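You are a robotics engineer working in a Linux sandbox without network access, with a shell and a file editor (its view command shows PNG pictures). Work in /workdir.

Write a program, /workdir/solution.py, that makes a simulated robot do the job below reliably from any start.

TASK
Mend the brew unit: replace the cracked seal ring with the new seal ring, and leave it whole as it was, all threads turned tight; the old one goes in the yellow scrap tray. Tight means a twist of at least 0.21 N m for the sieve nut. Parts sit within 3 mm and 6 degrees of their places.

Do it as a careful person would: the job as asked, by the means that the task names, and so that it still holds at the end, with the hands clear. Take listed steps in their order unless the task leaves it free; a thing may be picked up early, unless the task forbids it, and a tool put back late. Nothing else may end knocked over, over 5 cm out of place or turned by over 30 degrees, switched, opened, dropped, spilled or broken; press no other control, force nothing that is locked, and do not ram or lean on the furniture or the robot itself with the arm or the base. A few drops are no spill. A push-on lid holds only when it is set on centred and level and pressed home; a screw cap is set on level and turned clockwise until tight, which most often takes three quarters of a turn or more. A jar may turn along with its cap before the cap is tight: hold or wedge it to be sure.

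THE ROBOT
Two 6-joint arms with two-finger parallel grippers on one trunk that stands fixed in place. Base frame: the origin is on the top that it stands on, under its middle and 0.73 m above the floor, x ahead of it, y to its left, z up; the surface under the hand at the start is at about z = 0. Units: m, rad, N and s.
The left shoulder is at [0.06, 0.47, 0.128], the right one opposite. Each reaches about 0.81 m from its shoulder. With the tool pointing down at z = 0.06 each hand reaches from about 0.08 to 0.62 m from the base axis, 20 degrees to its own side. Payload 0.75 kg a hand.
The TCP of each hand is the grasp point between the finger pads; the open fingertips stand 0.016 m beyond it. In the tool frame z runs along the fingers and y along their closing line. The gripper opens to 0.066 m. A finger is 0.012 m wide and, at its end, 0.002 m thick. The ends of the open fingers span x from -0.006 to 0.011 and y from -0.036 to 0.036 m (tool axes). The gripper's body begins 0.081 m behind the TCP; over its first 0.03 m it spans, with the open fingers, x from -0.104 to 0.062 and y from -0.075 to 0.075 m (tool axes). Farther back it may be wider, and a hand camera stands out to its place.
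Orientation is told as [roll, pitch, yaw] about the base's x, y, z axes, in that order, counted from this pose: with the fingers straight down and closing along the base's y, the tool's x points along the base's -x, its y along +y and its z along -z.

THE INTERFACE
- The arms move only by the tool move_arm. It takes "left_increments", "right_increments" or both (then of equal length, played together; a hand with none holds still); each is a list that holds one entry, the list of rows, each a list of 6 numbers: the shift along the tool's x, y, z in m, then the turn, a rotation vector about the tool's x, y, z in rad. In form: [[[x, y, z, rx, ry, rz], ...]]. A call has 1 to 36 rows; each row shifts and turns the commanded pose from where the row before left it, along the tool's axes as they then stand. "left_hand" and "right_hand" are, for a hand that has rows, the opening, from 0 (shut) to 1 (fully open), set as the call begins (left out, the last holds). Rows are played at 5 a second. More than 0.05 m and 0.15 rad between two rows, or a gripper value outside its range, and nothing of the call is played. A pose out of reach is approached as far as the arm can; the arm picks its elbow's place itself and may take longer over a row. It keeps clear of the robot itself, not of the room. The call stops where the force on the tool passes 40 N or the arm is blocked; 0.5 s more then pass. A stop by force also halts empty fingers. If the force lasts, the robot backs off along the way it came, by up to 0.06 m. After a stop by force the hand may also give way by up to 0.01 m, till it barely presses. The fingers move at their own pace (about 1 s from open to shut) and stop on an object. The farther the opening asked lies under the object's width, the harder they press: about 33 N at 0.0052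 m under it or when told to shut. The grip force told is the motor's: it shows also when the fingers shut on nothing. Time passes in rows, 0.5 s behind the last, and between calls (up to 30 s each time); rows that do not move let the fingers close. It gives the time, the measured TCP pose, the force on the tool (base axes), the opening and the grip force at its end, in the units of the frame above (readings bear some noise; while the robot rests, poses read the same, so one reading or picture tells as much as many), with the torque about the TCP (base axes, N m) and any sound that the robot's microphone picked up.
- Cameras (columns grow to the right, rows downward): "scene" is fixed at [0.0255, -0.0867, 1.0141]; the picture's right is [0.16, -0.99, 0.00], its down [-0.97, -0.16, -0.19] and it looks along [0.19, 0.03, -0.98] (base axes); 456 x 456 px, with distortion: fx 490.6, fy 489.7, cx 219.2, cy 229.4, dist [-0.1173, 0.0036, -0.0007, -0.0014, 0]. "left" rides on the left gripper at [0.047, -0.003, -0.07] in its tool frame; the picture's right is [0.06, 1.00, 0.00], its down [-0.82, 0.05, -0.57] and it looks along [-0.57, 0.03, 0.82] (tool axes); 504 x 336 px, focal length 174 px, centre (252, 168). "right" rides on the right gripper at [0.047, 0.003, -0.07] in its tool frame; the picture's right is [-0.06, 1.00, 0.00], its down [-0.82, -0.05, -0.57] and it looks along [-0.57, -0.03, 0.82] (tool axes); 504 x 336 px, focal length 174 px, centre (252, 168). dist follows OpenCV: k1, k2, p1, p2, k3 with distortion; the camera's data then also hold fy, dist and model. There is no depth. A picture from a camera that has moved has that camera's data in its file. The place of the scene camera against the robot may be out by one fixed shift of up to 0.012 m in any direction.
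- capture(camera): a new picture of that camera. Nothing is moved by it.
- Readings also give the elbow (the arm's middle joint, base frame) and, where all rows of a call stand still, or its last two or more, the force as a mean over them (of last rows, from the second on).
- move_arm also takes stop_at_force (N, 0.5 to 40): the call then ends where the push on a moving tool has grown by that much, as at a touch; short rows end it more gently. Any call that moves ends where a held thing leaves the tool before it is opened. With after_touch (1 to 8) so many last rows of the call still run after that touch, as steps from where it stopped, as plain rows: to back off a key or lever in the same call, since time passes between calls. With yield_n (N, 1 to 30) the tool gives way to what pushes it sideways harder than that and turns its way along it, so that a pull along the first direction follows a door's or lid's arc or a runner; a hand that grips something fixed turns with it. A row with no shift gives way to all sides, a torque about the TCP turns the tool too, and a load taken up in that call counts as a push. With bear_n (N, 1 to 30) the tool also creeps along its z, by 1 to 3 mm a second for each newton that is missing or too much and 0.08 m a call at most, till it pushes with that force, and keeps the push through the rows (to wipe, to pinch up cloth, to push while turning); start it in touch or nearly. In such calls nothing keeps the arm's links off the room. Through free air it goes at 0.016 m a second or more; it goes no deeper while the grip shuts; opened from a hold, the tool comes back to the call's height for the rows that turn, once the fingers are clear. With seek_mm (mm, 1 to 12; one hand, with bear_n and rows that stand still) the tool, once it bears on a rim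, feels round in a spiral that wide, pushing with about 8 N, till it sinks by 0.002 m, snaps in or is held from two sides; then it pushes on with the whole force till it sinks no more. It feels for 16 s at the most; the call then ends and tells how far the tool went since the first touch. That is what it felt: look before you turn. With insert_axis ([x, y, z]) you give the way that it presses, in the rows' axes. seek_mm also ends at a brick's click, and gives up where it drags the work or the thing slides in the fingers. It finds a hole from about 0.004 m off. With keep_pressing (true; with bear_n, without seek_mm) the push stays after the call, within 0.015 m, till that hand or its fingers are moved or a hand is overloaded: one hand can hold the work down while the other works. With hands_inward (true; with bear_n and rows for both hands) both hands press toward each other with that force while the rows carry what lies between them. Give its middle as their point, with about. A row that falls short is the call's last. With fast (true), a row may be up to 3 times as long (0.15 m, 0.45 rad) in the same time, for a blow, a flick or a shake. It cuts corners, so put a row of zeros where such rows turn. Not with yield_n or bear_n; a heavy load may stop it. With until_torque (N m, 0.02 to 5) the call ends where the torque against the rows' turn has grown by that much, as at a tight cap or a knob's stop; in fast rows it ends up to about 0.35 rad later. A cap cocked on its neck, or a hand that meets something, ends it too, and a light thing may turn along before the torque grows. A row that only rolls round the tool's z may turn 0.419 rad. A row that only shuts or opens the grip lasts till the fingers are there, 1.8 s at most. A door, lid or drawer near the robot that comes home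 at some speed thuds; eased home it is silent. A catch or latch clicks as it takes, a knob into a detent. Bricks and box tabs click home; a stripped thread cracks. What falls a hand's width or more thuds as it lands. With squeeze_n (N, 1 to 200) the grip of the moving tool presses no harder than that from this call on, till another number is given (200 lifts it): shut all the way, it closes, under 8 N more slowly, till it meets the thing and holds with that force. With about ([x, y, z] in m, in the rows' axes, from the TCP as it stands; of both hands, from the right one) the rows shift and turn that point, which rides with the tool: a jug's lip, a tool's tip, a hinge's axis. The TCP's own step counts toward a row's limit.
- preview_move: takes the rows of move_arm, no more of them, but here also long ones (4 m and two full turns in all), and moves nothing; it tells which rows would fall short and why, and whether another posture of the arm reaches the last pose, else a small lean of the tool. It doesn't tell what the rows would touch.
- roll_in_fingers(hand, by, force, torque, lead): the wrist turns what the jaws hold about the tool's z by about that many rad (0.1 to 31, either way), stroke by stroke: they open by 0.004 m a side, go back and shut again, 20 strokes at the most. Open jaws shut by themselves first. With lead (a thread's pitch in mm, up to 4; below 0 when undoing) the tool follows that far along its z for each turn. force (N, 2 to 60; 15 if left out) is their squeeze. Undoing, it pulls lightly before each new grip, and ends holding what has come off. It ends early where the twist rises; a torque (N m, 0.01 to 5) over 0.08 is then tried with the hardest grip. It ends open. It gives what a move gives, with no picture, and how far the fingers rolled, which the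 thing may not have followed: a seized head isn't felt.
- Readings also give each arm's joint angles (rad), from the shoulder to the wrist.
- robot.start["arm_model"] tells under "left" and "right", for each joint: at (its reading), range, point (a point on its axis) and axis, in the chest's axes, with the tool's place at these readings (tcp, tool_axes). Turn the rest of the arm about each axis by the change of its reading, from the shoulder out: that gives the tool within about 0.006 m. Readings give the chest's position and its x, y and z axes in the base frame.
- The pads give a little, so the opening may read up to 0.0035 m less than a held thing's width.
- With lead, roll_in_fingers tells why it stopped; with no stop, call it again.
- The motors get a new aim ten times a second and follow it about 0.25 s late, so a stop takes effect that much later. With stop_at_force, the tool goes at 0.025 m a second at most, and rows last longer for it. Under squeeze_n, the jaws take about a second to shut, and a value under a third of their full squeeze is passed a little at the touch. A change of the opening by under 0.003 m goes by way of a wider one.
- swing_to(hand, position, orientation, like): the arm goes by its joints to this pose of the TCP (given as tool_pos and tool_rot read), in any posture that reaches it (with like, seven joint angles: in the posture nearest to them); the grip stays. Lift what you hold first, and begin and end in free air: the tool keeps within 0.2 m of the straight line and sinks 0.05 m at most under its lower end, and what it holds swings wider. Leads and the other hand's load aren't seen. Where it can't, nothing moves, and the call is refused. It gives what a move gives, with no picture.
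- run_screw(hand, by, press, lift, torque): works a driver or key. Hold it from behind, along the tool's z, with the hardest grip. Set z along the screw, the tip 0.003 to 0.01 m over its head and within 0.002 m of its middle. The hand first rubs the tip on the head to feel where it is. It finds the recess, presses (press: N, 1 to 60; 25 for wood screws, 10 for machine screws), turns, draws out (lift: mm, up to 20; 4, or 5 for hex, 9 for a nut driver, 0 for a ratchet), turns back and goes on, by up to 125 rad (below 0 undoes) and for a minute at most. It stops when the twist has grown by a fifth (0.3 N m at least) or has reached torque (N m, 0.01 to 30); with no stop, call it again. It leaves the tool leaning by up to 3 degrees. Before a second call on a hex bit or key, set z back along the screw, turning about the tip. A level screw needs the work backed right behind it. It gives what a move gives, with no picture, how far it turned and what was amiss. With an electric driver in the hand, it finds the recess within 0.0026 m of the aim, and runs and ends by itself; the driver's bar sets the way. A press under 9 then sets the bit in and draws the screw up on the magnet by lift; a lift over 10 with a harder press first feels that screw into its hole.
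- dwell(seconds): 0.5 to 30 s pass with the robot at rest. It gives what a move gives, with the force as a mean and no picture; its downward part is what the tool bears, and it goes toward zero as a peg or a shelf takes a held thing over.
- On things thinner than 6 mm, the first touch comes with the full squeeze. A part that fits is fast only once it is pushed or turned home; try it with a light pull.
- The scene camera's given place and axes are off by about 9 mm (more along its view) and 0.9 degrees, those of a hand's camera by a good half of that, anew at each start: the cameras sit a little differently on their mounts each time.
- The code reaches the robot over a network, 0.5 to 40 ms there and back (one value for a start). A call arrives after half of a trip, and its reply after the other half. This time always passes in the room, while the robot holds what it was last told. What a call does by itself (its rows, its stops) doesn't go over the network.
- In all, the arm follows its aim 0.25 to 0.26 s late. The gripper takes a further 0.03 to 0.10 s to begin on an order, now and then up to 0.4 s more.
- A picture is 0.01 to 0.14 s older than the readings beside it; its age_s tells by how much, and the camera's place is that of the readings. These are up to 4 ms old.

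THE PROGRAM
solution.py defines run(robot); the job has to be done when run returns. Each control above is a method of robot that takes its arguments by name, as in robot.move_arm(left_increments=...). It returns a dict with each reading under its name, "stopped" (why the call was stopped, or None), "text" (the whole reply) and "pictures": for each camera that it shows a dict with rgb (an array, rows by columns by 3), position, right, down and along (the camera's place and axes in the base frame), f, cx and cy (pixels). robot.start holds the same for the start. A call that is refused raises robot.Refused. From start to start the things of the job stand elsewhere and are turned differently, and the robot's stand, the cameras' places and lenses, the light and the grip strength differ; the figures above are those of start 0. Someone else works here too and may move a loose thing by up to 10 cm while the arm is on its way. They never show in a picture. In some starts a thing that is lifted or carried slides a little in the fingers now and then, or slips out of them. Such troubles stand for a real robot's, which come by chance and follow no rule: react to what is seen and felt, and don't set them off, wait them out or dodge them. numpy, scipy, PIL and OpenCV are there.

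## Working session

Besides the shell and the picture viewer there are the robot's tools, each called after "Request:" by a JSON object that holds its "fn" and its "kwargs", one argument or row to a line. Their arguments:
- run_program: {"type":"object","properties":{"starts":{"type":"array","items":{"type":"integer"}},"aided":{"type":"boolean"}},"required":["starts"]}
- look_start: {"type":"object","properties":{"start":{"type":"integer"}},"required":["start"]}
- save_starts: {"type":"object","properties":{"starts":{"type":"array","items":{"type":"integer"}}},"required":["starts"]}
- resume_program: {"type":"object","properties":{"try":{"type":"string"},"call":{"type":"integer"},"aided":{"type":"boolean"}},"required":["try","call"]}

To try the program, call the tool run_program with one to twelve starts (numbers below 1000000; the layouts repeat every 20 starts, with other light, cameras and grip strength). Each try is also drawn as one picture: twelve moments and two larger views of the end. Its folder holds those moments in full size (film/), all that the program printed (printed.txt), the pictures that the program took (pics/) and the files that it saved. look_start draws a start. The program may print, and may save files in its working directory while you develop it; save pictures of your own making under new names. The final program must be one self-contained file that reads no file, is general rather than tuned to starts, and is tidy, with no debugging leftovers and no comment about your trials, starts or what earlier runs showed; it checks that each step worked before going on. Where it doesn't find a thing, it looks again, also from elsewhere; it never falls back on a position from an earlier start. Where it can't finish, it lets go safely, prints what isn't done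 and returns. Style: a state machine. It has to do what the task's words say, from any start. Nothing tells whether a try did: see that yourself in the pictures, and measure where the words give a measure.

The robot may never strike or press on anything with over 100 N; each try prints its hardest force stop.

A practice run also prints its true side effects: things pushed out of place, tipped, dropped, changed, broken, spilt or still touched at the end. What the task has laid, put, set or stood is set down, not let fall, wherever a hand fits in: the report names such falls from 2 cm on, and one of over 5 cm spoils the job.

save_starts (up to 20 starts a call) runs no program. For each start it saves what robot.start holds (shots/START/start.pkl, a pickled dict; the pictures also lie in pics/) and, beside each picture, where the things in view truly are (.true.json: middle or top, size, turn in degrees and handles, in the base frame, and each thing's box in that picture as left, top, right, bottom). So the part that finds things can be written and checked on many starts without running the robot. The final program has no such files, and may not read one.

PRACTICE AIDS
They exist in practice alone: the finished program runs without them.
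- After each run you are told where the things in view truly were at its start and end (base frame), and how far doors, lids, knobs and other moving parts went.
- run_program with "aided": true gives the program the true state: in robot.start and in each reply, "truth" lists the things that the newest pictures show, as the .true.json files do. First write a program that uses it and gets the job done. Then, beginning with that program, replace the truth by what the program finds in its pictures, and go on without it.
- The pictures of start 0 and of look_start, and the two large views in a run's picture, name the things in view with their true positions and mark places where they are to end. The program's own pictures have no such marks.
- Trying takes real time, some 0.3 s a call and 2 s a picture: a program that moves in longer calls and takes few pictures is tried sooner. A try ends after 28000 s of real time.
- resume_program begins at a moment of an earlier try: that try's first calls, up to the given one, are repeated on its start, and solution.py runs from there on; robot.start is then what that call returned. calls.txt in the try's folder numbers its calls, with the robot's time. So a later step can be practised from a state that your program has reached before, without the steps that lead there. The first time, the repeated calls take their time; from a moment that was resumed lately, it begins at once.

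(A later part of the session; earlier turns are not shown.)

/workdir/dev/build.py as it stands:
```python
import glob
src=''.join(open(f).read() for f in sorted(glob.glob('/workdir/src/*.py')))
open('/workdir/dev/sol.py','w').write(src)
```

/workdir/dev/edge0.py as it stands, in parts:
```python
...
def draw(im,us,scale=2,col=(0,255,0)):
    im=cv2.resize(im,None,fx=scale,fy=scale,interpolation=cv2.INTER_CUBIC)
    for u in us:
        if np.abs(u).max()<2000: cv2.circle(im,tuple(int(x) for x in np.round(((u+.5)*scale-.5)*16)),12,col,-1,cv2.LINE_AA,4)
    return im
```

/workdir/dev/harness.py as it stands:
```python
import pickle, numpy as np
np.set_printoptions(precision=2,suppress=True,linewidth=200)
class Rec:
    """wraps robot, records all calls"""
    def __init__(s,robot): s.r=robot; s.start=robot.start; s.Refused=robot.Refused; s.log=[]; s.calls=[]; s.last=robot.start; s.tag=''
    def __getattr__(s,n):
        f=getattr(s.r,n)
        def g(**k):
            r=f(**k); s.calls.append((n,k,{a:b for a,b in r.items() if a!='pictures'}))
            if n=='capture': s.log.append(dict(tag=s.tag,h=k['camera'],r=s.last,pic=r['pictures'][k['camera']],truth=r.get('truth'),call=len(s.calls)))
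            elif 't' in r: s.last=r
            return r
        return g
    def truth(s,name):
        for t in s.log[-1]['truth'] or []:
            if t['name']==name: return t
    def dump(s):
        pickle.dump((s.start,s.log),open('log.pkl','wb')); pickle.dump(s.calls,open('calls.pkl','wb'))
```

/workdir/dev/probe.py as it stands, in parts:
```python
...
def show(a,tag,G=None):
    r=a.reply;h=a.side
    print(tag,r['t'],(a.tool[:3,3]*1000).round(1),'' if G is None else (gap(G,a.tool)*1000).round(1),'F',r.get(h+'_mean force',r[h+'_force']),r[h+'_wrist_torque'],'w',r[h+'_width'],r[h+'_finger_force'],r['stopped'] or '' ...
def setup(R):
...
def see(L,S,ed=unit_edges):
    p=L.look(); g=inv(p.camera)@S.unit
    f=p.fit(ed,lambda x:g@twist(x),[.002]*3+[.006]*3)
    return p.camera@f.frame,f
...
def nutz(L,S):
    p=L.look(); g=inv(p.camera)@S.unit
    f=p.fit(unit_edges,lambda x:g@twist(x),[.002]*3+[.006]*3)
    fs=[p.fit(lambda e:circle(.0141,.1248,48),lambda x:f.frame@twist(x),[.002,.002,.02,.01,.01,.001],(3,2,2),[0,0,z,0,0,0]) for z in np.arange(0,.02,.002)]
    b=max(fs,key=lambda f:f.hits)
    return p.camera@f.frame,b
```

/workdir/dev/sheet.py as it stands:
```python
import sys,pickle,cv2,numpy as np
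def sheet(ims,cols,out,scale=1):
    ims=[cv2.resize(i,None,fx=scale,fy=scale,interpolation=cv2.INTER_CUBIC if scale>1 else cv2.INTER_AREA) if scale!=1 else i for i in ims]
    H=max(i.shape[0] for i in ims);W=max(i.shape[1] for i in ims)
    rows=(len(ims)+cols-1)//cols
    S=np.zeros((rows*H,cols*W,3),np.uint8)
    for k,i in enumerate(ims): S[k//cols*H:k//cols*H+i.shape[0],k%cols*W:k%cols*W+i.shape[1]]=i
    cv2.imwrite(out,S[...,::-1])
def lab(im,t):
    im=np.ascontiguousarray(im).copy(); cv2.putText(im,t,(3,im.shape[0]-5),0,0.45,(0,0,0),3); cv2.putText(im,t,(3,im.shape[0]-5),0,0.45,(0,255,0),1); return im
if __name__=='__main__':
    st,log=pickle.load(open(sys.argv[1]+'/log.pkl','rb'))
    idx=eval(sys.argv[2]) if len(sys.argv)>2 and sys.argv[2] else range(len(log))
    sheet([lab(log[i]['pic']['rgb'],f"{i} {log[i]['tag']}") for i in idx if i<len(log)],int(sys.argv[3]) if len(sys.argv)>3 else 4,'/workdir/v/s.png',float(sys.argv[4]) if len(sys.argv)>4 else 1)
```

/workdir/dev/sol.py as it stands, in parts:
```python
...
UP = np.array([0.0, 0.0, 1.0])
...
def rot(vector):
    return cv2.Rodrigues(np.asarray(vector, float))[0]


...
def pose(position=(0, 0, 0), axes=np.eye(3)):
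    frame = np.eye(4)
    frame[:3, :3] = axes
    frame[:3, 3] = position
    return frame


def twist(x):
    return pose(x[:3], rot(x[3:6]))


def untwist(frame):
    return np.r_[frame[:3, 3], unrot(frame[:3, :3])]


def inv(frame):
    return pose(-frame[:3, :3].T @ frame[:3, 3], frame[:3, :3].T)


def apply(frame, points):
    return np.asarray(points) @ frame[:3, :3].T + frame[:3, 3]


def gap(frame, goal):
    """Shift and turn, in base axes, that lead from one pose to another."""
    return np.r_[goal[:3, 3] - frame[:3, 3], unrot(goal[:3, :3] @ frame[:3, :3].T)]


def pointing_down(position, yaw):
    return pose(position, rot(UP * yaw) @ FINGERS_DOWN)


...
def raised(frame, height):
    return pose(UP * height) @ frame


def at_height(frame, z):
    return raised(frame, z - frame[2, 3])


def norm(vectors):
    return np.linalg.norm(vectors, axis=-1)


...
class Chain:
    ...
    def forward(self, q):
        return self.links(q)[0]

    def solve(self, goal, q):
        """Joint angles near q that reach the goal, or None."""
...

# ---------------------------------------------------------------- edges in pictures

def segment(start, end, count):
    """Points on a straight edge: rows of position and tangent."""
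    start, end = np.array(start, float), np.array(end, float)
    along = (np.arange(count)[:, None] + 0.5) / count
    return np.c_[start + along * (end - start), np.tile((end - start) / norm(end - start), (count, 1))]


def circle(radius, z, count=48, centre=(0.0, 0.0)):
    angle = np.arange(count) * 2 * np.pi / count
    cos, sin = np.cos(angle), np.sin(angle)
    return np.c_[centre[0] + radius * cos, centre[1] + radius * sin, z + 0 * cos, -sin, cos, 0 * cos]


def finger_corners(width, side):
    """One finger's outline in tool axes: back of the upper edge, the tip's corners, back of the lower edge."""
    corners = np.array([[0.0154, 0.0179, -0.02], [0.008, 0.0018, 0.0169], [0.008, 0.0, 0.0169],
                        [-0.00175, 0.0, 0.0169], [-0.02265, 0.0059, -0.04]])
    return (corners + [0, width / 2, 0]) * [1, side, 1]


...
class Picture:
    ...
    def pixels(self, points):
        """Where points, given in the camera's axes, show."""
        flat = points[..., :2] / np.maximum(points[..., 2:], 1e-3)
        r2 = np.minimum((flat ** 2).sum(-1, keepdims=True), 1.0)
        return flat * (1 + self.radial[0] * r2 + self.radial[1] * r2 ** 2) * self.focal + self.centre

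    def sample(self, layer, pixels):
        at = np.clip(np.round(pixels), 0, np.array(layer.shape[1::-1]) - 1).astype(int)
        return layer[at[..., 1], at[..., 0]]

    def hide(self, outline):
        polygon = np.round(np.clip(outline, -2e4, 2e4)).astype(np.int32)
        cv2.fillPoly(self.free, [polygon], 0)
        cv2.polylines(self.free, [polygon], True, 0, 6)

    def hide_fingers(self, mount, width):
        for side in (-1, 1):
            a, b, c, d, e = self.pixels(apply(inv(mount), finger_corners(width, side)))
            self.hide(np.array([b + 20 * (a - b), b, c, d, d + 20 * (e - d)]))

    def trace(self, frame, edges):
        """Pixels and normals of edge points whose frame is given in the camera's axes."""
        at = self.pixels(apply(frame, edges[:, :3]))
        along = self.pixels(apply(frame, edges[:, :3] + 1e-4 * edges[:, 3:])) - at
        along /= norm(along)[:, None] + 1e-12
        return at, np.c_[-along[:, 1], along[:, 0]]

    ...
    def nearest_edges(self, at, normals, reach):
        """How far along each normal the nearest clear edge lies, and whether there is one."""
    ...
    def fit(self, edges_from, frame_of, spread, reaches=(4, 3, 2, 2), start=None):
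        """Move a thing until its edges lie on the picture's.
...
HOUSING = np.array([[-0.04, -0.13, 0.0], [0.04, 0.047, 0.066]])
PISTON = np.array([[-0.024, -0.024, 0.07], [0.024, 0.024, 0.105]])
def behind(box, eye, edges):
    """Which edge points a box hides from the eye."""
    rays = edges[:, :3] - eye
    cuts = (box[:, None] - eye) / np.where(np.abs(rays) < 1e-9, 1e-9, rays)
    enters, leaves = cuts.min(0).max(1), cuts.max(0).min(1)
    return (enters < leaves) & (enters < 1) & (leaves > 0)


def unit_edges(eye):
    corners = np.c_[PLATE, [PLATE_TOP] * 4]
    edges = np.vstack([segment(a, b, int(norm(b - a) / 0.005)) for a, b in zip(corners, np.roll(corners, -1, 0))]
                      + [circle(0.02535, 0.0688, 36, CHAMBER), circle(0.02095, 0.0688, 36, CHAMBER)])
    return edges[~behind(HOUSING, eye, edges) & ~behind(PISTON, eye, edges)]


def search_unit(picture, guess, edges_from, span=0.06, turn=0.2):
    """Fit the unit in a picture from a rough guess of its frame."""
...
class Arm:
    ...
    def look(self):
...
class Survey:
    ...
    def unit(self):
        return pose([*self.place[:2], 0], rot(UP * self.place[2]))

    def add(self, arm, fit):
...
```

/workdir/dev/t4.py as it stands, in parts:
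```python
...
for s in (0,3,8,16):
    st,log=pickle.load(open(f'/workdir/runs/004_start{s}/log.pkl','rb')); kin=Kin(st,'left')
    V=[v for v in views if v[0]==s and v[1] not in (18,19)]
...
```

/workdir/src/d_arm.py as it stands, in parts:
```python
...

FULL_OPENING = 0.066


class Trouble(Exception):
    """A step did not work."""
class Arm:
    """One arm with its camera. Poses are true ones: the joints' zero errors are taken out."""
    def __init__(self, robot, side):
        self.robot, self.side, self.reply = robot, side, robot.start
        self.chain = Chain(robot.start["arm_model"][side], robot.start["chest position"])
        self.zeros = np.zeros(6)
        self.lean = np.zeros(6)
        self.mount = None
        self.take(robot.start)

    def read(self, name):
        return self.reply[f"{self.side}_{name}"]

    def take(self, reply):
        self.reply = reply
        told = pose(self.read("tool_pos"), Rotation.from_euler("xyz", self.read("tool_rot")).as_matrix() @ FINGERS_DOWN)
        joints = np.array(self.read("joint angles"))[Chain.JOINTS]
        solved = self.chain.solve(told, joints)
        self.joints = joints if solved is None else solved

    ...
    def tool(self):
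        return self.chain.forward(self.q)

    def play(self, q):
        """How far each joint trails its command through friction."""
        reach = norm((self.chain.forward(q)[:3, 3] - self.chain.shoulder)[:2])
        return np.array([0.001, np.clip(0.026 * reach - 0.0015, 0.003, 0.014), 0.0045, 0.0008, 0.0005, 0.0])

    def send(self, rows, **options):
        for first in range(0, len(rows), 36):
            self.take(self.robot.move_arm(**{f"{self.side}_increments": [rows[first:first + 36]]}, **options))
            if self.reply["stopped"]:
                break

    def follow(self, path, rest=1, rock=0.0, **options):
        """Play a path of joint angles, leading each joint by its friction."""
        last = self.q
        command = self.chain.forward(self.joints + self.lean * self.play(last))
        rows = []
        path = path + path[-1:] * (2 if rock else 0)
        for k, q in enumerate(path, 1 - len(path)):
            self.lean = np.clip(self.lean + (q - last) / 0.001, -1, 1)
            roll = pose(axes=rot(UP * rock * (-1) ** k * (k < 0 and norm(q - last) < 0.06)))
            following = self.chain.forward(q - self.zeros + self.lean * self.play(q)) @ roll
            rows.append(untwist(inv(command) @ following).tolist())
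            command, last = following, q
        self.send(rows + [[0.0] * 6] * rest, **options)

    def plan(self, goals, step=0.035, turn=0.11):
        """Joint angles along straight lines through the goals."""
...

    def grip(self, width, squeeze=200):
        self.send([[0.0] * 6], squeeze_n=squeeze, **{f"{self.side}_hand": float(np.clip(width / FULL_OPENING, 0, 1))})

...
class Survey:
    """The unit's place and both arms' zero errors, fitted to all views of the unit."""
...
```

```bash
cd /workdir; python3 - <<'EOF'
s=open('src/d_arm.py').read()
a=s.index("    def follow(");b=s.index("    def grip(")
s=s[:a]+'''    def plan(self, goals, step):
        """Joint angles along straight lines from the present aim through the goals."""
        q, path = self.aim, []
        start = self.chain.forward(q)
        for goal in goals:
            way = gap(start, goal)
            count = int(max(norm(way[:3]) / step, norm(way[3:]) / 0.11)) + 1
            for share in np.arange(1, count + 1) / count:
                q = self.chain.solve(pose(start[:3, 3] + share * way[:3], rot(share * way[3:]) @ start[:3, :3]), q)
                if q is None:
                    raise Trouble(f"the {self.side} arm does not reach")
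                path.append(q)
            start = goal
        return path

    def move(self, *goals, step=0.035, rock=0.03, in_touch=False, **options):
        """Go through the goals, leading each joint by its friction.

        Rocking the wrist a little makes the arm take up small steps that it would else ignore.
        In touch with something, the move goes on from the last aim, not from the readings.
        """
        if not in_touch:
            self.aim = self.q
        path = self.plan(goals, step)
        path += path[-1:] * 2
        command = self.chain.forward(self.aim - self.zeros + self.lean * self.play(self.aim))
        rows = []
        for k, q in enumerate(path, 1 - len(path)):
            self.lean = np.clip(self.lean + (q - self.aim) / 0.001, -1, 1)
            roll = rock * (-1) ** k * (k < 0 and norm(q - self.aim) < 0.06)
            following = self.chain.forward(q - self.zeros + self.lean * self.play(q)) @ pose(axes=rot(UP * roll))
            rows.append(untwist(inv(command) @ following).tolist())
            command, self.aim = following, q
        self.send(rows + [STILL], **options)

    def settle(self, goal, tolerance=0.0006, tries=4):
        for _ in range(tries):
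            if norm(gap(self.tool, goal)[:3]) < tolerance:
                break
            self.move(goal)

    def roll(self, angle, rate=0.35, **options):
        """Turn the wrist alone; above zero is anticlockwise seen from above."""
        count = int(abs(angle) / rate) + 1
        self.aim = self.chain.solve(self.chain.forward(self.aim), self.aim) + [0, 0, 0, 0, 0, angle * self.roll_sign]
        self.send([[0.0] * 5 + [-angle / count]] * count + [STILL], **options)

'''+s[b:]
s=s.replace("FULL_OPENING = 0.066\n","FULL_OPENING = 0.066\nSTILL = [0.0] * 6\n").replace("self.send([[0.0] * 6], squeeze","self.send([STILL], squeeze")
s=s.replace("self.chain.solve(self.chain.forward(self.aim), self.aim) + ","self.aim + ")
s=s.replace("        self.take(robot.start)\n","        self.take(robot.start)\n        self.aim = self.q\n        self.roll_sign = -np.sign(self.chain.axes[5] @ self.chain.tool[:3, 2])\n")
s=s.replace('''            if self.reply["stopped"]:
                break
''','''            if self.reply["stopped"]:
                self.aim, self.lean = self.q, np.zeros(6)
                break
''')
open('src/d_arm.py','w').write(s)
EOF
python3 dev/build.py
cat >> dev/probe.py <<'EOF'
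import pickle
def save(L,Rt,S,R,name):
    pickle.dump(dict(start=R.start if 'arm_model' in R.start else R.first,arms=[{k:v for k,v in a.__dict__.items() if k!='robot'} for a in (L,Rt)],views=S.views,place=S.place),open('/workdir/dev/st_'+name+'.pkl','wb')); print('SAVED',name,'after call',len(R.calls))
def load(R,name):
    d=pickle.load(open('/workdir/dev/st_'+name+'.pkl','rb')); A=[]; R.first=d['start']
    for x in d['arms']:
        a=Arm.__new__(Arm); a.__dict__.update(x); a.robot=R; A.append(a)
    S=Survey(A,d['place']); S.views=d['views']; return A[0],A[1],S
def extra(L): return [l for l in L.reply['text'].split('\n') if not l.startswith(('left_','right_','chest','t:','left j','right j'))]
EOF
cat > solution.py <<'EOF'
import sys; sys.path.insert(0,'/workdir/dev')
from probe import *
def run(robot):
    R=Rec(robot)
    try:
        L,Rt,S=setup(R)
        U,f=see(L,S,full)
        G=pointing_down(apply(U,[0,0,.15]),-2); L.move(G)
        U,f=see(L,S,full); z=.131
        for i in range(20):
            G=pointing_down(apply(U,[0,0,z]),-2); L.move(G,step=.005); L.settle(G,.0008)
            L.grip(0,200); 
            L.roll(3.4); z+=.00055; G=L.tool
            if i>6:
                L.move(raised(G,.004)); show(L,'pull',G)
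                U,b=nutz(L,S); print(i,b.x*1000,b.hits,R.truth('sieve nut')['foot_top_z'],R.truth('sieve nut')['yaw'],extra(L))
                if L.tool[2,3]-G[2,3]>.002:
                    L.move(raised(G,.03),step=.004,stop_at_force=12); show(L,'lift',G); U,b=nutz(L,S); print(R.truth('sieve nut')); break
                L.move(G,in_touch=True)
            L.grip(.045); show(L,'open',G); L.roll(-3.4)
        save(L,Rt,S,R,'nut')
    finally: R.dump()
EOF
```

```text
(no output)
```

Request:
{"fn": "run_program", "kwargs": {
  "starts": [0],
  "aided": true
}}

```text
start 0: the program ran to its end; ended at 183 s after 120 calls; force stops 0; side effects: brew nut is still touched; picture: runs/016_start0/film.png
truly, at the start (base frame, m): new seal ring middle [0.178, -0.146, 0.004], turned 31.0 degrees; shower sieve middle [0.26, 0.09, 0.105], turned -90.0 degrees; sieve nut middle [0.26, 0.09, 0.118], turned -90.0 degrees; cracked seal ring middle [0.26, 0.09, 0.096], turned -90.0 degrees; yellow scrap tray top [0.299, -0.226, 0.004], turned -71.0 degrees; scrap tray middle [0.299, -0.226, 0.013], turned -71.0 degrees; leaflet middle [0.547, 0.077, 0.133], turned -86.0 degrees
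truly, at the end (base frame, m): new seal ring middle [0.178, -0.146, 0.004], turned 31.0 degrees; shower sieve middle [0.26, 0.09, 0.105], turned -90.0 degrees; sieve nut middle [0.26, 0.088, 0.155], turned -69.0 degrees; cracked seal ring middle [0.26, 0.09, 0.096], turned -90.0 degrees; yellow scrap tray top [0.299, -0.226, 0.004], turned -71.0 degrees; scrap tray middle [0.299, -0.226, 0.013], turned -71.0 degrees; leaflet middle [0.547, 0.077, 0.133], turned -86.0 degrees
.9, -0.37] [0.09, 0.19, 0.02] w 0.0452 0.0 
open 59.9 [259.3  96.2 134.1] [ 0.   0.   0.2  0.  -0.   0. ] F [3.49, -5.54, -2.8] [0.13, -0.05, 0.01] w 0.0448 0.0 
open 71.4 [259.7  96.2 134.1] [ 0.3 -0.1  0.1 -0.1 -0.3  6. ] F [-1.58, 3.33, -1.56] [0.05, 0.05, 0.0] w 0.0445 0.0 
open 81.4 [259.9  96.  134.7] [ 0.4 -0.8 -0.  -4.4 -1.6  5.9] F [1.99, -2.51, -1.32] [0.24, 0.0, -0.03] w 0.0445 0.0 
open 94.5 [259.4  96.  136.1] [-0.1  0.1  0.   1.7 -0.9 10.1] F [4.51, -7.94, 1.06] [0.17, 0.09, -0.04] w 0.0448 0.1 
pull 103.6 [259.5  96.7 136.3] [-0.   0.1  0.2 -1.9  1.9  9.9] F [-4.1, 8.0, -14.6] [-0.24, -0.24, 0.09] w 0.0269 32.9 
7 [-0.05  2.03  2.07 -6.65  1.52  0.  ] 32 [0.115, 0.131] 27.0 []
open 105.9 [260.1  95.5 135.3] [ 0.6 -1.1 -0.7 -5.5 -1.4  6.8] F [-2.42, 4.7, 1.56] [0.17, 0.18, 0.08] w 0.0448 0.1 
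pull 115.1 [259.5  96.8 135.9] [-0.   0.   0.1  0.1  2.2 16.9] F [-2.3, 3.5, -14.6] [-0.19, -0.18, 0.05] w 0.0257 32.5 
8 [-0.07  1.97  2.7  -7.01  0.13 -0.  ] 29 [0.115, 0.131] -137.0 []
open 117.7 [258.9  96.  135.5] [-0.6 -0.8 -0.2 -1.8  2.6 12.8] F [-2.28, 4.93, 0.87] [0.04, 0.1, 0.03] w 0.0449 0.0 
pull 129.6 [259.5  96.3 137.4] [ 0.   0.1  0.1  0.7 -0.8 12. ] F [2.0, -2.9, -10.0] [0.0, 0.23, 0.08] w 0.027 32.1 
9 [-0.29  2.08  3.25 -7.22  0.78 -0.  ] 32 [0.116, 0.132] 59.0 []
open 131.9 [260.3  95.1 137.3] [ 0.8 -1.1  0.1 -6.  -3.8 13.9] F [0.57, -0.37, 3.65] [0.13, 0.15, 0.03] w 0.0446 0.1 
pull 146.5 [259.7  97.8 138.1] [ 0.  -0.   0.2  1.7 -1.  11.1] F [3.8, -6.8, -1.2] [0.22, 0.24, 0.05] w 0.0256 32.8 
10 [-0.05  1.93  4.06 -7.28 -1.97  0.  ] 28 [0.116, 0.132] -102.0 []
open 149.0 [261.   96.  136.7] [ 1.3 -1.8 -1.2 -6.  -4.4  6.8] F [-1.24, 3.02, 3.41] [0.13, 0.19, 0.03] w 0.0448 0.0 
pull 163.6 [259.3  96.1 139.3] [-0.1  0.6  1.   1.4  3.3 11.1] F [1.2, -1.9, -7.3] [-0.19, -0.2, 0.02] w 0.0269 32.8 
11 [-0.39  2.24  6.98 -6.97  1.98  0.  ] 32 [0.118, 0.135] 93.0 []
open 165.9 [259.5  96.  137.5] [ 0.1  0.5 -0.7 -1.8  2.1  7.7] F [-0.15, -0.69, 1.44] [-0.08, -0.16, -0.01] w 0.045 0.0 
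pull 180.5 [259.6  95.7 143.4] [ 0.3 -0.1  3.4  0.2  1.6  7.5] F [-1.4, 2.8, -6.0] [-0.2, -0.18, 0.0] w 0.0261 32.8 
12 [ 0.16  1.29  8.92 -5.54 -0.55 -0.  ] 31 [0.121, 0.137] -68.0 []
lift 183.1 [259.9  94.7 168.8] [ 0.6 -1.  28.9  0.6  0.3  1.4] F [1.1, -3.2, -3.1] [0.0, -0.09, 0.03] w 0.0261 33.5 
{'name': 'sieve nut', 'centre': [0.26, 0.088, 0.155], 'size': [0.028, 0.027, 0.016], 'yaw': -69.0, 'tilt': 1, 'foot_top_z': [0.146, 0.163]}
SAVED nut after call 120
```

```bash
cd /workdir; tail -3 runs/016_start0/calls.txt | cut -c1-200; cat > solution.py <<'EOF'
import sys; sys.path.insert(0,'/workdir/dev')
from probe import *
def views(L,R,c,tag,zs=(.03,.07),d=.05):
    R.tag=tag
    for dx,dy,z,yaw in ((0,0,zs[0],0),(0,0,zs[1],0),(-d,0,zs[0]+.01,0),(0,d*1.3,zs[0],-1.57),(0,0,zs[0],-1.57),(0.02,-.02,zs[0]+.01,-.8)):
        L.move(pointing_down(np.array(c)+[dx,dy,z],yaw)); L.look()
def tr(R,n):
    t=R.truth(n); print(n,t and (t['centre'],t['tilt'],t['foot_top_z']))
def park(L,R,xy,h,name):
    L.move(at_height(L.tool,.17),pointing_down([*xy,.17],0),pointing_down([*xy,h+.015],0)); R.tag='over '+name; L.look()
    G=pointing_down([*xy,h-.002],0); L.move(G,step=.003); show(L,'set',G); L.look(); tr(R,name); L.grip(.066); show(L,'open',G); L.look(); tr(R,name); L.move(raised(G,.03))
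def run(robot):
    R=Rec(robot)
    try:
        L,Rt,S=load(R,'nut'); c=S.unit[:3,3]
        park(L,R,c[:2]+[0,.14],.0225,'sieve nut')
        views(L,R,c+[0,.14,.016],'nut',d=.035)
        L.move(at_height(L.tool,.17))
        views(L,R,c+[0,0,.125],'sieve on')
        L.move(pointing_down(c+[0,0,.145],0)); U,f=see(L,S)
        G=pointing_down(apply(U,[.002,0,.1185]),0); L.move(raised(G,.015)); L.settle(raised(G,.015)); L.move(G,step=.004); L.settle(G); show(L,'down',G); R.tag='at sieve'; L.look()
        L.grip(0,20); show(L,'grip',G); L.look(); L.move(raised(G,.03),step=.003,stop_at_force=20); show(L,'lift',G); L.look(); tr(R,'shower sieve'); tr(R,'cracked seal ring')
        park(L,R,c[:2]+[0,.23],.0185,'shower sieve')
        views(L,R,c+[0,.23,.012],'sieve',d=.04)
        L.move(at_height(L.tool,.17))
        views(L,R,c+[0,0,.12],'ring on')
        L.move(pointing_down(c+[0,0,.14],0)); U,f=see(L,S)
        G=pointing_down(apply(U,[.002,0,.1095]),0); L.move(raised(G,.015)); L.settle(raised(G,.015)); L.move(G,step=.004); L.settle(G); show(L,'down',G); R.tag='at ring'; L.look()
        L.grip(0,20); show(L,'grip',G); L.look(); L.move(raised(G,.04),step=.003,stop_at_force=20); show(L,'lift',G); print(extra(L)); L.look(); tr(R,'cracked seal ring')
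        park(L,R,c[:2]+[-.1,.18],.0175,'cracked seal ring')
        views(L,R,c+[-.1,.18,.01],'ring',d=.04)
        L.move(at_height(L.tool,.17))
        views(L,R,c+[0,0,.115],'bare')
        save(L,Rt,S,R,'bare')
    finally: R.dump()
EOF
```

```text
118 180.5 s capture
119 183.1 s move_arm
120 183.1 s capture
```

Request:
{"fn": "resume_program", "kwargs": {
  "try": "runs/016_start0",
  "call": 120,
  "aided": true
}}

```text
start 0: the program ran to its end; ended at 336 s after 126 calls; force stops 0; side effects: none; picture: runs/017_start0/film.png
truly, at the start (base frame, m): new seal ring middle [0.178, -0.146, 0.004], turned 31.0 degrees; shower sieve middle [0.26, 0.09, 0.105], turned -90.0 degrees; sieve nut middle [0.26, 0.09, 0.118], turned -90.0 degrees; cracked seal ring middle [0.26, 0.09, 0.096], turned -90.0 degrees; yellow scrap tray top [0.299, -0.226, 0.004], turned -71.0 degrees; scrap tray middle [0.299, -0.226, 0.013], turned -71.0 degrees; leaflet middle [0.547, 0.077, 0.133], turned -86.0 degrees
truly, at the end (base frame, m): new seal ring middle [0.178, -0.146, 0.004], turned 31.0 degrees; shower sieve middle [0.263, 0.318, 0.005], turned -90.0 degrees; sieve nut middle [0.263, 0.229, 0.008], turned -149.0 degrees; cracked seal ring middle [0.162, 0.27, 0.004], turned -90.0 degrees; yellow scrap tray top [0.299, -0.226, 0.004], turned -71.0 degrees; leaflet middle [0.547, 0.077, 0.133], turned -86.0 degrees; scrap tray middle [0.299, -0.226, 0.013], turned -71.0 degrees
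set 190.5 [260.1 235.5  21.7] [ 0.  -0.1  1.2 -1.3 -4.5 -3.6] F [-2.3, 2.7, 8.6] [-0.16, -0.07, 0.03] w 0.0257 33.1 
sieve nut ([0.263, 0.229, 0.008], 0, [0.0, 0.016])
open 191.8 [259.7 236.   20.3] [-0.3  0.4 -0.2  2.6 -0.4 -3.6] F [-0.82, 1.53, 3.67] [-0.01, -0.03, -0.02] w 0.0657 0.1 
sieve nut ([0.263, 0.229, 0.008], 0, [0.0, 0.016])
down 233.6 [261.8  95.8 120.4] [ 0.3 -0.3  1.5  0.3 -0.7 -1.7] F [-1.6, 2.7, -4.4] [-0.15, -0.2, -0.02] w 0.0657 0.1 
grip 235.2 [262.   95.6 120.8] [ 0.5 -0.5  1.9 -0.6 -2.5 -6.7] F [0.97, -1.16, -1.47] [0.19, 0.0, -0.02] w 0.0482 17.8 
lift 238.4 [260.7  96.  148.8] [-0.8  0.  29.9  1.5  3.   7.6] F [0.4, -2.8, -4.1] [0.13, 0.2, 0.01] w 0.0482 17.6 
shower sieve ([0.258, 0.09, 0.133], 0, [0.128, 0.139])
cracked seal ring ([0.26, 0.09, 0.096], 0, [0.092, 0.1])
set 244.3 [261.  323.6  19. ] [ 1.  -1.9  2.5 -9.6 -6.1  2.8] F [-0.3, -0.1, 11.8] [0.25, 0.24, -0.01] w 0.0482 17.4 
shower sieve ([0.263, 0.318, 0.005], 0, [0.0, 0.01])
open 245.5 [260.4 324.3  17.2] [ 0.4 -1.3  0.7 -0.7 -1.8 -4.1] F [-0.54, 1.04, 4.13] [-0.16, -0.14, 0.05] w 0.0662 0.0 
shower sieve ([0.263, 0.318, 0.005], 0, [0.0, 0.01])
down 292.8 [261.3  95.8 109.7] [-0.3 -0.2 -0.4 -0.9  1.9 -4.2] F [6.2, -9.6, -1.2] [-0.05, -0.04, 0.0] w 0.0662 0.0 
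grip 294.2 [261.2  95.7 109.8] [-0.4 -0.3 -0.2  0.2  0.  -9.2] F [4.99, -9.19, -0.39] [-0.02, -0.03, 0.01] w 0.0531 18.6 
lift 298.2 [261.7  96.7 149.6] [ 0.1  0.6 39.5  1.8  0.4  1.6] F [0.1, -0.1, -5.0] [-0.16, 0.0, 0.03] w 0.0531 18.8 
[]
cracked seal ring ([0.26, 0.091, 0.136], 0, [0.132, 0.14])
set 304.1 [160.2 274.3  16.7] [ 0.2 -1.3  1.2 -0.5 -1.8 -6. ] F [0.0, 3.1, 18.8] [-0.13, 0.21, -0.14] w 0.0531 18.0 
cracked seal ring ([0.162, 0.27, 0.004], 0, [0.0, 0.008])
open 305.1 [160.4 279.1  17. ] [ 0.4  3.5  1.5 11.7  0.5 -7.8] F [-1.36, 11.38, 26.88] [-0.68, 0.17, -0.04] w 0.0628 0.0 
cracked seal ring ([0.162, 0.27, 0.004], 0, [0.0, 0.008])
SAVED bare after call 126
```

```bash
cd /workdir; cat > dev/crop.py <<'EOF'
import sys,pickle
from sheet import *
st,log=pickle.load(open(sys.argv[1]+'/log.pkl','rb')); idx=eval(sys.argv[2]); x0,x1,y0,y1=eval(sys.argv[5]) if len(sys.argv)>5 else (160,350,50,300)
sc=float(sys.argv[4])
sheet([lab(cv2.resize(log[i]['pic']['rgb'][y0:y1,x0:x1],None,fx=sc,fy=sc,interpolation=cv2.INTER_CUBIC),f"{i} {log[i]['tag']}") for i in idx if i<len(log)],int(sys.argv[3]),'/workdir/v/s.png')
EOF
python3 dev/crop.py runs/017_start0 "range(54)" 9 1
```

```text
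(no output)
```

View /workdir/v/s.png

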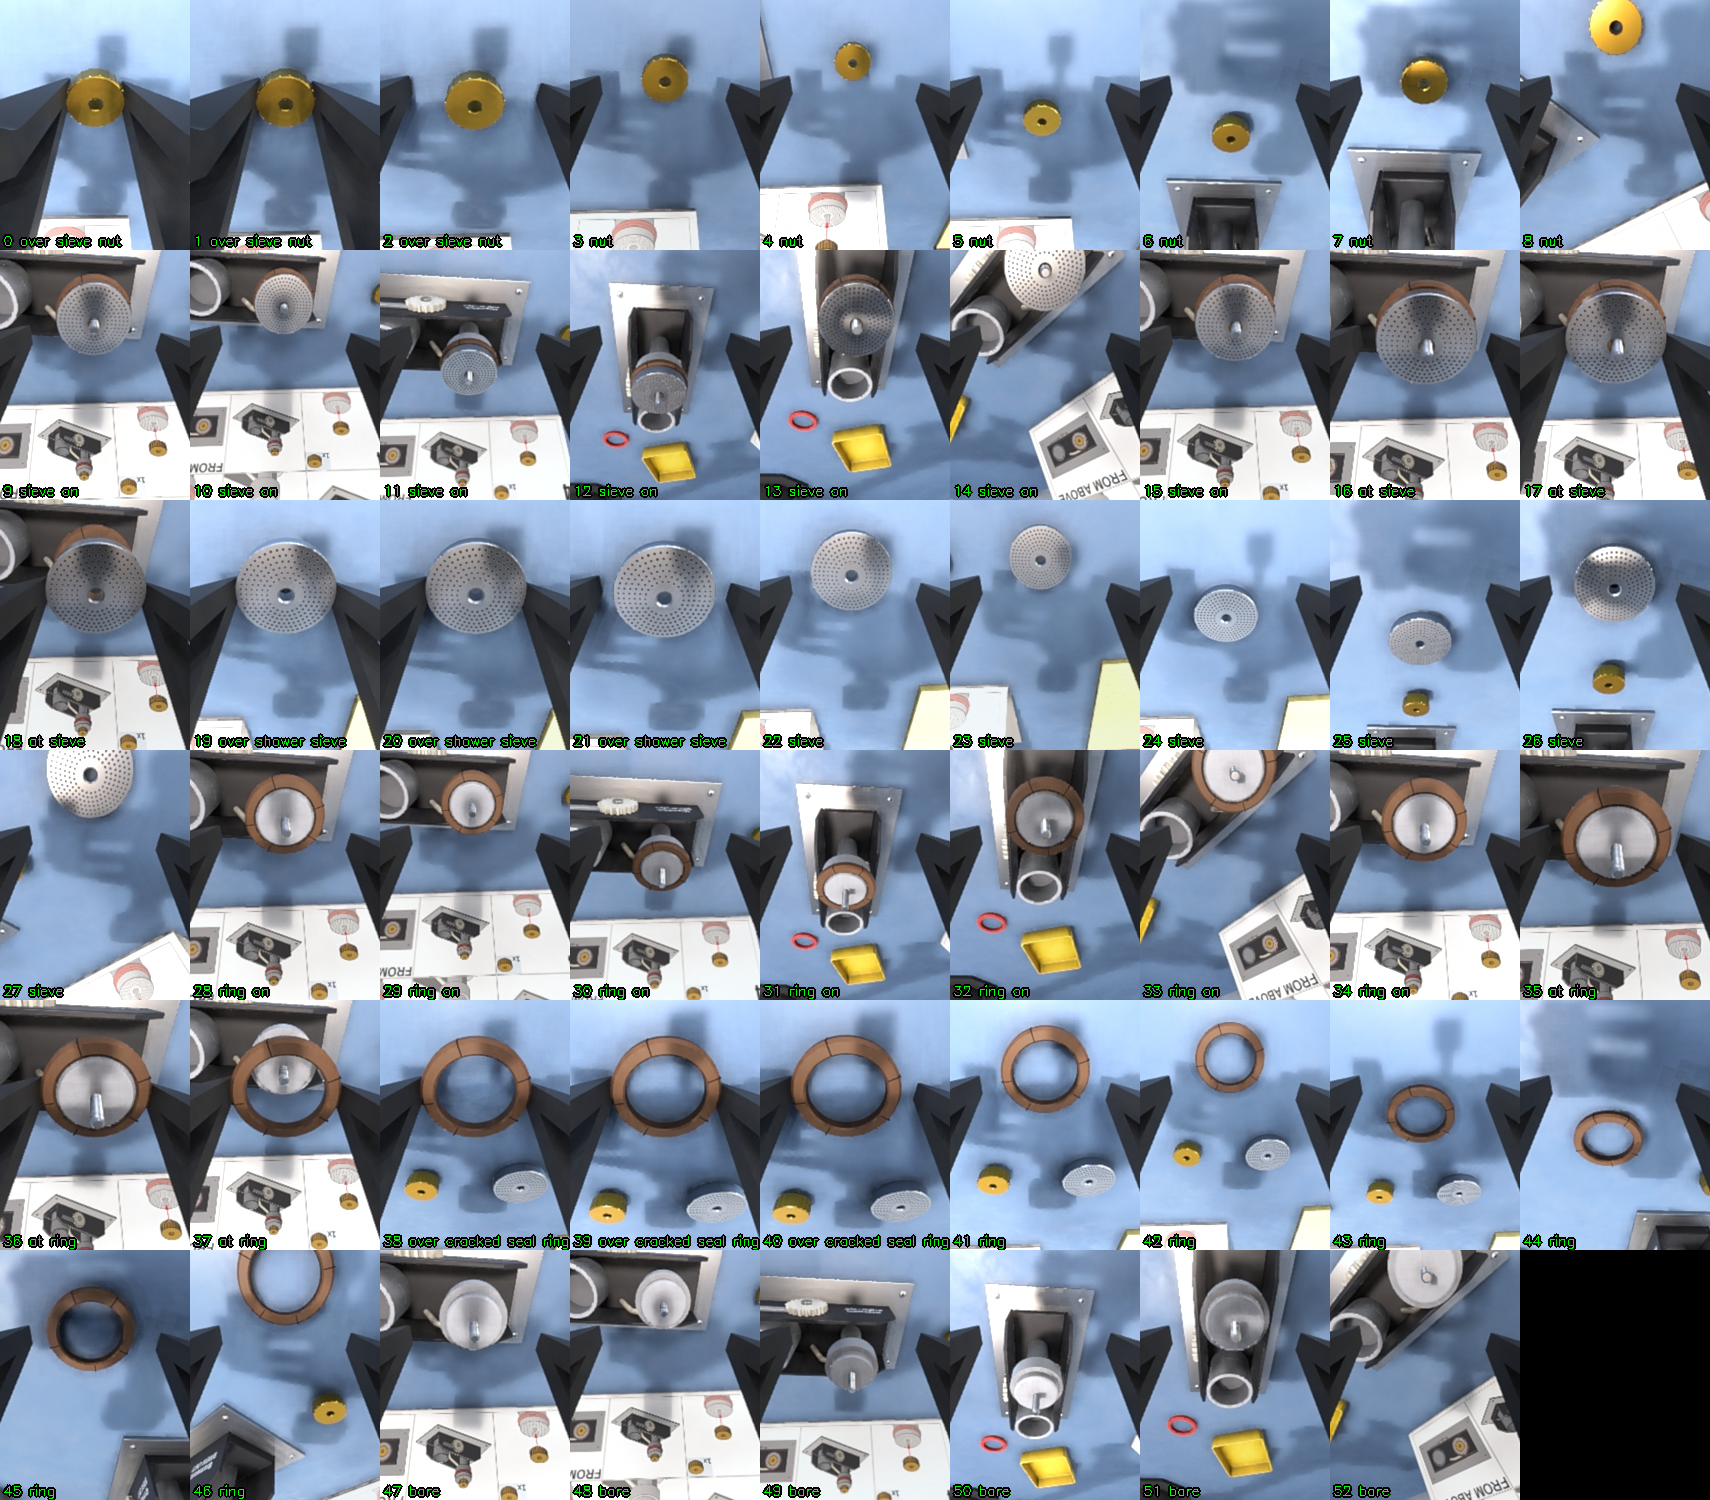

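```bash
cd /workdir; python3 dev/crop.py runs/017_start0 "[0,2,6,16,21,25,35,38,44,47,49,50]" 4 3.2 "185,315,80,215"
```

```text
(no output)
```

View /workdir/v/s.png

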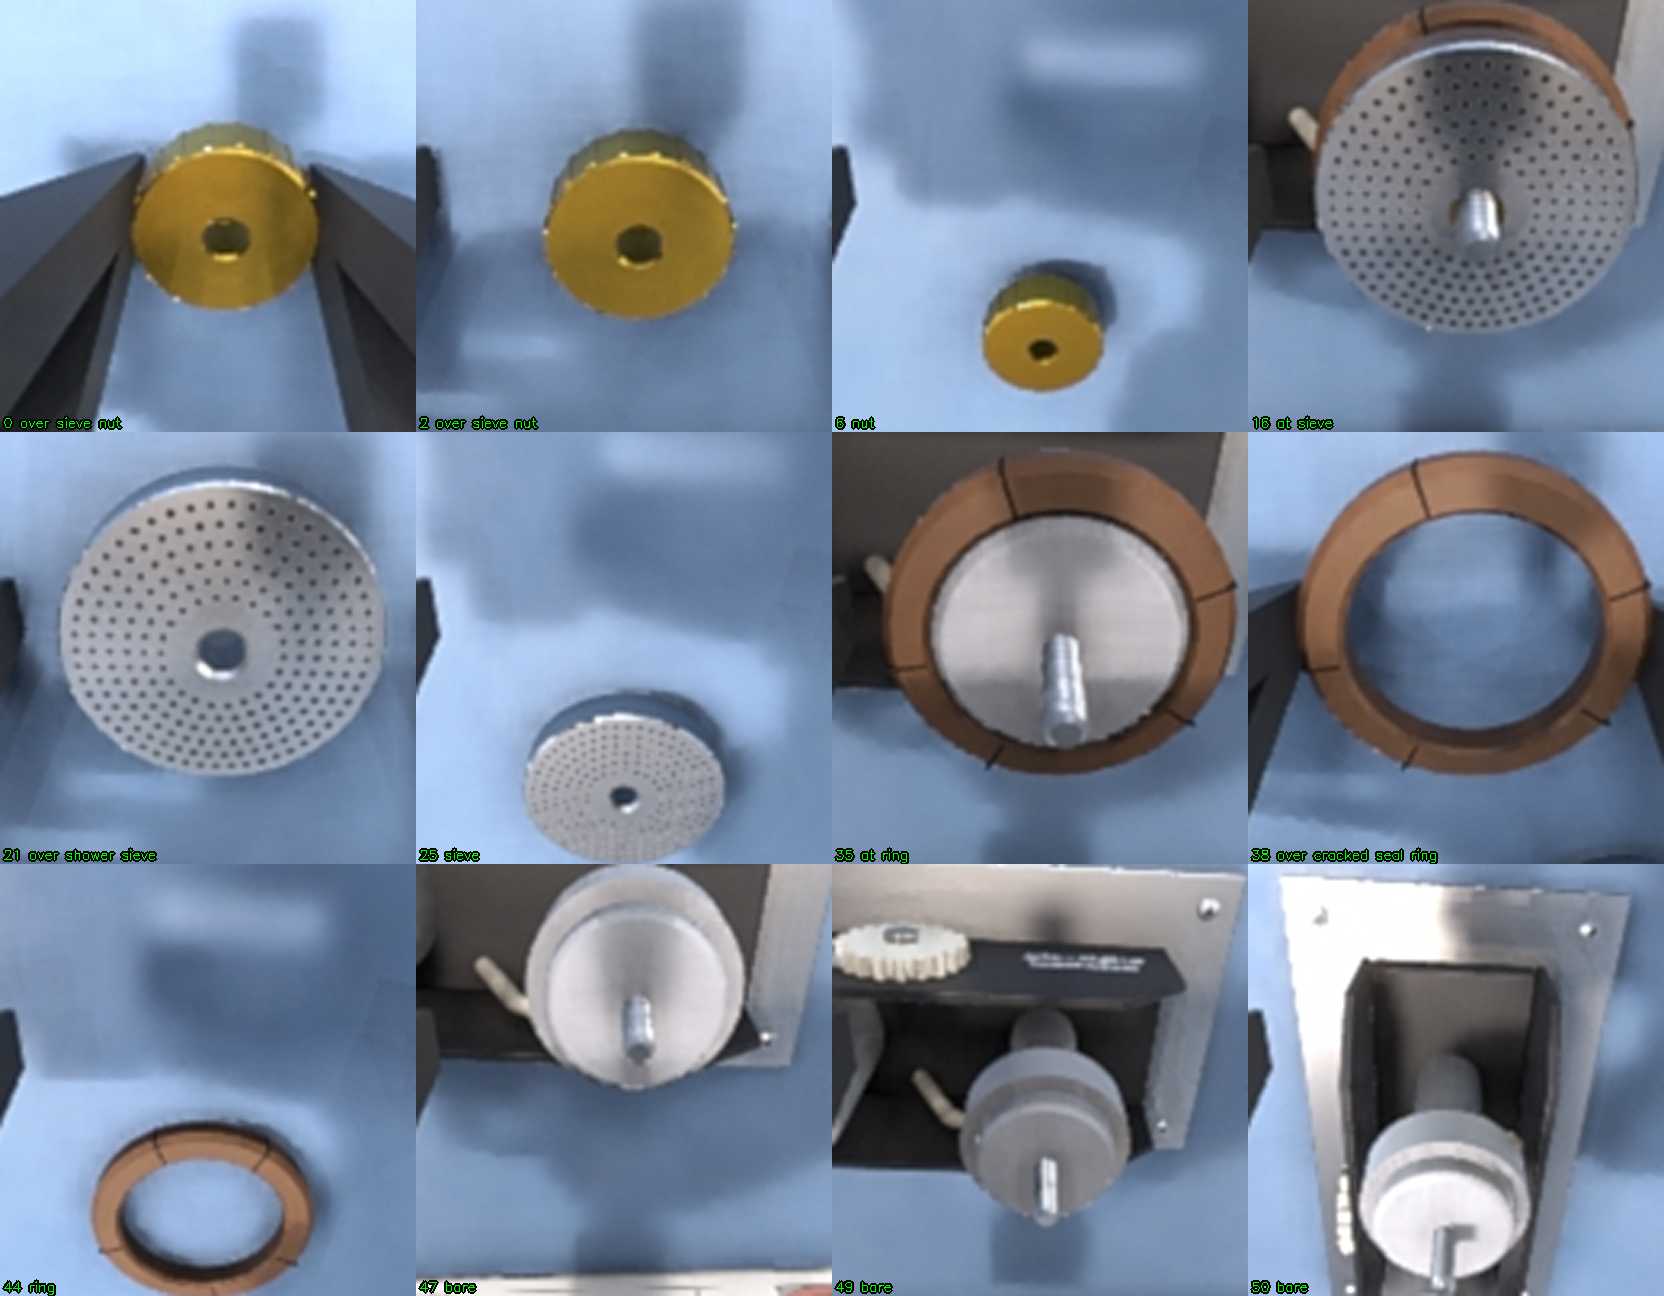

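```bash
cd /workdir; python3 - <<'EOF'
s=open('src/b_edges.py').read()
s=s.replace('''def finger_corners(''','''def turned_edges(rims, eye):
    """Edges of a round thing. A rim is its radius, its height and the half that shows: near, far or both."""
    edges = []
    for radius, z, half in rims:
        rim = circle(radius, z, int(np.clip(radius / 0.0004, 16, 56)))
        facing = (rim[:, :2] @ eye[:2] / radius - radius) / norm(eye - UP * z)
        edges.append(rim[{"near": facing > 0.03, "far": facing < 0.0, "both": np.isfinite(facing)}[half]])
    return np.vstack(edges)


def finger_corners(''')
s=s.replace('''            self.hide(np.array([b + 20 * (a - b), b, c, d, d + 20 * (e - d)]))
''','''            self.hide(np.array([b + 20 * (a - b), b, c, d, d + 20 * (e - d)]))
            knuckle = self.pixels(apply(inv(mount), [0.0154, side * (width / 2 + 0.012), -0.02]))
            self.hide(knuckle + np.array([[0, -4], [side * 600, -4], [side * 600, 600], [0, 4]]))
''')
open('src/b_edges.py','w').write(s)
EOF
python3 dev/build.py; cat > dev/off.py <<'EOF'
from sol import *
import pickle
from edge0 import draw,sheet,lab
np.set_printoptions(precision=2,suppress=True,linewidth=200)
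class Fake:
    def __init__(s,start): s.start=start
    def capture(s,camera): return {'pictures':{camera:s.cur}}
def replay(run,start,arms=None):
    st,log=pickle.load(open(f'/workdir/runs/{run}/log.pkl','rb'))
    if 'arm_model' not in st: st=pickle.load(open(f'/workdir/shots/{start}/start.pkl','rb'))
    F=Fake(st); A={h:Arm(F,h) for h in ('left','right')}
    for h in A: F.cur=st['pictures'][h]; A[h].look()
    def pic(i):
        l=log[i]; a=A[l['h']]; a.take(l['r']); F.cur=l['pic']; return a,a.look()
    return A,log,pic
def masked(p): return (p.rgb*np.where(p.free[...,None]>0,1,[1,.5,.5])+np.where(p.free[...,None]>0,0,[30,0,0])).clip(0,255).astype(np.uint8)
def bundle(views,g0,fixed,its=10):
    names=list(g0); g=np.array([g0[n] for n in names])/1000; gi=g.copy()
    for it in range(its):
        D=dict(zip(names,g)); pw=np.array([1e14 if n in fixed else 1e6 for n in names]); H=np.diag(pw); bb=pw*(gi-g); keep=[]; allr=[]
        for V in views:
            p=V['p'];T=V['T'];eye=inv(T)[:3,3]; E,vis=V['m'](D,eye); u,nn=p.trace(T,E); r,ok=p.nearest_edges(u,nn,3 if it<3 else 2); ok&=vis&(p.sample(p.free,u)>0)
            w=ok/(1+(r/(1.5 if it<3 else .6))**2)**2*4; allr+=list(r[ok]); V['u']=u[vis]
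            A=np.array([((p.pixels(apply(T@twist(1e-5*e),E[:,:3]))-u)*nn).sum(1)/1e-5 for e in np.eye(6)]).T
            B=np.array([((p.pixels(apply(T,V['m'](dict(zip(names,g+1e-5*e)),eye)[0][:,:3]))-u)*nn).sum(1)/1e-5 for e in np.eye(len(g))]).T
            P=np.diag(1/np.square(V['sig'])); x=untwist(inv(V['T0'])@T)
            Ai=np.linalg.inv(A.T@(A*w[:,None])+P); AB=A.T@(B*w[:,None]); ar=A.T@(w*r)-P@x
            H+=B.T@(B*w[:,None])-AB.T@Ai@AB; bb+=B.T@(w*r)-AB.T@Ai@ar; keep.append((Ai,AB,ar))
        dg=np.linalg.solve(H,bb); g+=dg
        for V,(Ai,AB,ar) in zip(views,keep): V['T']=V['T']@twist(Ai@(ar-AB@dg))
    print(dict(zip(names,(g*1000).round(2).tolist())),np.median(np.abs(allr))); print(np.sqrt(np.diag(np.linalg.inv(H)))*1000)
    return dict(zip(names,g))
def rims(rs,eye):
    E=[];V=[]
    for r,z,half in rs:
        rim=circle(r,z,48 if r>.008 else 16); f=(rim[:,:2]@eye[:2]/r-r)/norm(eye-UP*z); E.append(rim); V.append({'near':f>.03,'far':f<0,'both':f<9}[half])
    return np.vstack(E),np.hstack(V)
EOF
cat > dev/t9.py <<'EOF'
from off import *
g0=dict(px=60,py0=-151.4,py1=69,pz=4,cy=-88.7,cz=69,cro=25.35,cri=21,hr=24,hz=92,hb=78,br=20,bz=99,ro=27,ri=20.7,rt=99.7,rb=92.3,sr=24.6,sz=109.2,nr=14.1,nz=125,nh=3.3,nhz=126)
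def model(state):
    def m(g,eye):
        c=np.array([[-g['px'],g['py0'],g['pz']],[g['px'],g['py0'],g['pz']],[g['px'],g['py1'],g['pz']],[-g['px'],g['py1'],g['pz']]])
        E=np.vstack([segment(a,b,n) for a,b,n in zip(c,np.roll(c,-1,0),(24,44,24,44))]+[circle(g['cro'],g['cz'],36,(0,g['cy'])),circle(g['cri'],g['cz'],36,(0,g['cy']))])
        V=~behind(HOUSING,eye,E)&~behind(PISTON,eye,E)
        rs={'bare':[(g['hr'],g['hz'],'both'),(g['hr'],g['hb'],'near'),(g['br'],g['bz'],'both')],
            'ring':[(g['ro'],g['rt'],'far'),(g['ro'],g['rb'],'near'),(g['br'],g['bz'],'far')],
            'sieve':[(g['ro'],g['rb'],'near'),(g['sr'],g['sz'],'both')],
            'nut':[(g['ro'],g['rb'],'near'),(g['sr'],g['sz'],'both'),(g['nr'],g['nz'],'both'),(g['nh'],g['nhz'],'both')]}[state]
        e,v=rims(rs,eye); return np.vstack([E,e]),np.r_[V,v]
    return m
def full(eye): return np.vstack([unit_edges(eye),circle(.0141,.1248,36),circle(.0246,.1091,36)])
views=[];runs=[]
for run,s,idx in [(f'004_start{s}',s,{i:'nut' for i in (5,6,7,8,9,10,11,12,16,17,20,21,22,23)}) for s in (0,3,8,16)]+[('017_start0',0,{**{i:'sieve' for i in range(9,17)},**{i:'ring' for i in range(28,36)},**{i:'bare' for i in range(47,53)}})]:
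    A,log,pic=replay(run,s); n=[t for l in log for t in l['truth'] if t['name']=='cracked seal ring'][0]['centre']; S=Survey(list(A.values()),[n[0],n[1],0]); vs=[]
    for k,(i,state) in enumerate(idx.items()):
        a,p=pic(i); g=inv(p.camera)@S.unit
        f=search_unit(p,g,unit_edges) if k==0 else p.fit(unit_edges,lambda x:g@twist(x),[.01]*3+[.03]*3,(8,6,4,3,2,2) if k<5 else (4,3,2,2))
        if f.share<.6: print(run,i,f.share); continue
        S.add(a,f); vs.append(dict(p=p,T=f.frame,T0=f.frame,sig=[.01]*3+[.05]*3,m=model(state),q=a.joints,i=i))
    views+=vs; runs.append((a,vs,S))
g=bundle(views,g0,('ro','rt'),12)
for a,vs,S in runs:
    def res(x):
        out=[]
        for V in vs:
            T=V['T']@pose([0,0,.0997]); T[:3,3]*=1+x[6]; T=T@pose([0,0,-.0997])
            out.append(gap(pose([x[7],x[8],0],rot(UP*x[9]))@inv(T)@inv(a.mount),a.chain.forward(V['q']+x[:6]))*[1000,1000,1000,170,170,170])
        return np.array(out)
    r=least_squares(lambda x:np.r_[res(x).ravel(),x[0]*100],np.r_[a.zeros,0,S.place],loss='soft_l1',x_scale=.01); print(np.degrees(r.x[:6]),r.x[6]*100,res(r.x).std(0))
sheet([lab(draw(masked(V['p']),V['u'],1)[:260,50:450],str(V['i'])) for V in views[-24:]],4,'/workdir/v/s.png')
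EOF
cd dev; time python3 t9.py
```

```text
Traceback (most recent call last):
  File "/workdir/dev/t9.py", line 17, in <module>
    A,log,pic=replay(run,s); n=[t for l in log for t in l['truth'] if t['name']=='cracked seal ring'][0]['centre']; S=Survey(list(A.values()),[n[0],n[1],0]); vs=[]
              ~~~~~~^^^^^^^
  File "/workdir/dev/off.py", line 12, in replay
    for h in A: F.cur=st['pictures'][h]; A[h].look()
                      ~~~~~~~~~~~~~~^^^
KeyError: 'right'

real	0m11.075s
user	0m10.160s
sys	0m1.044s
```

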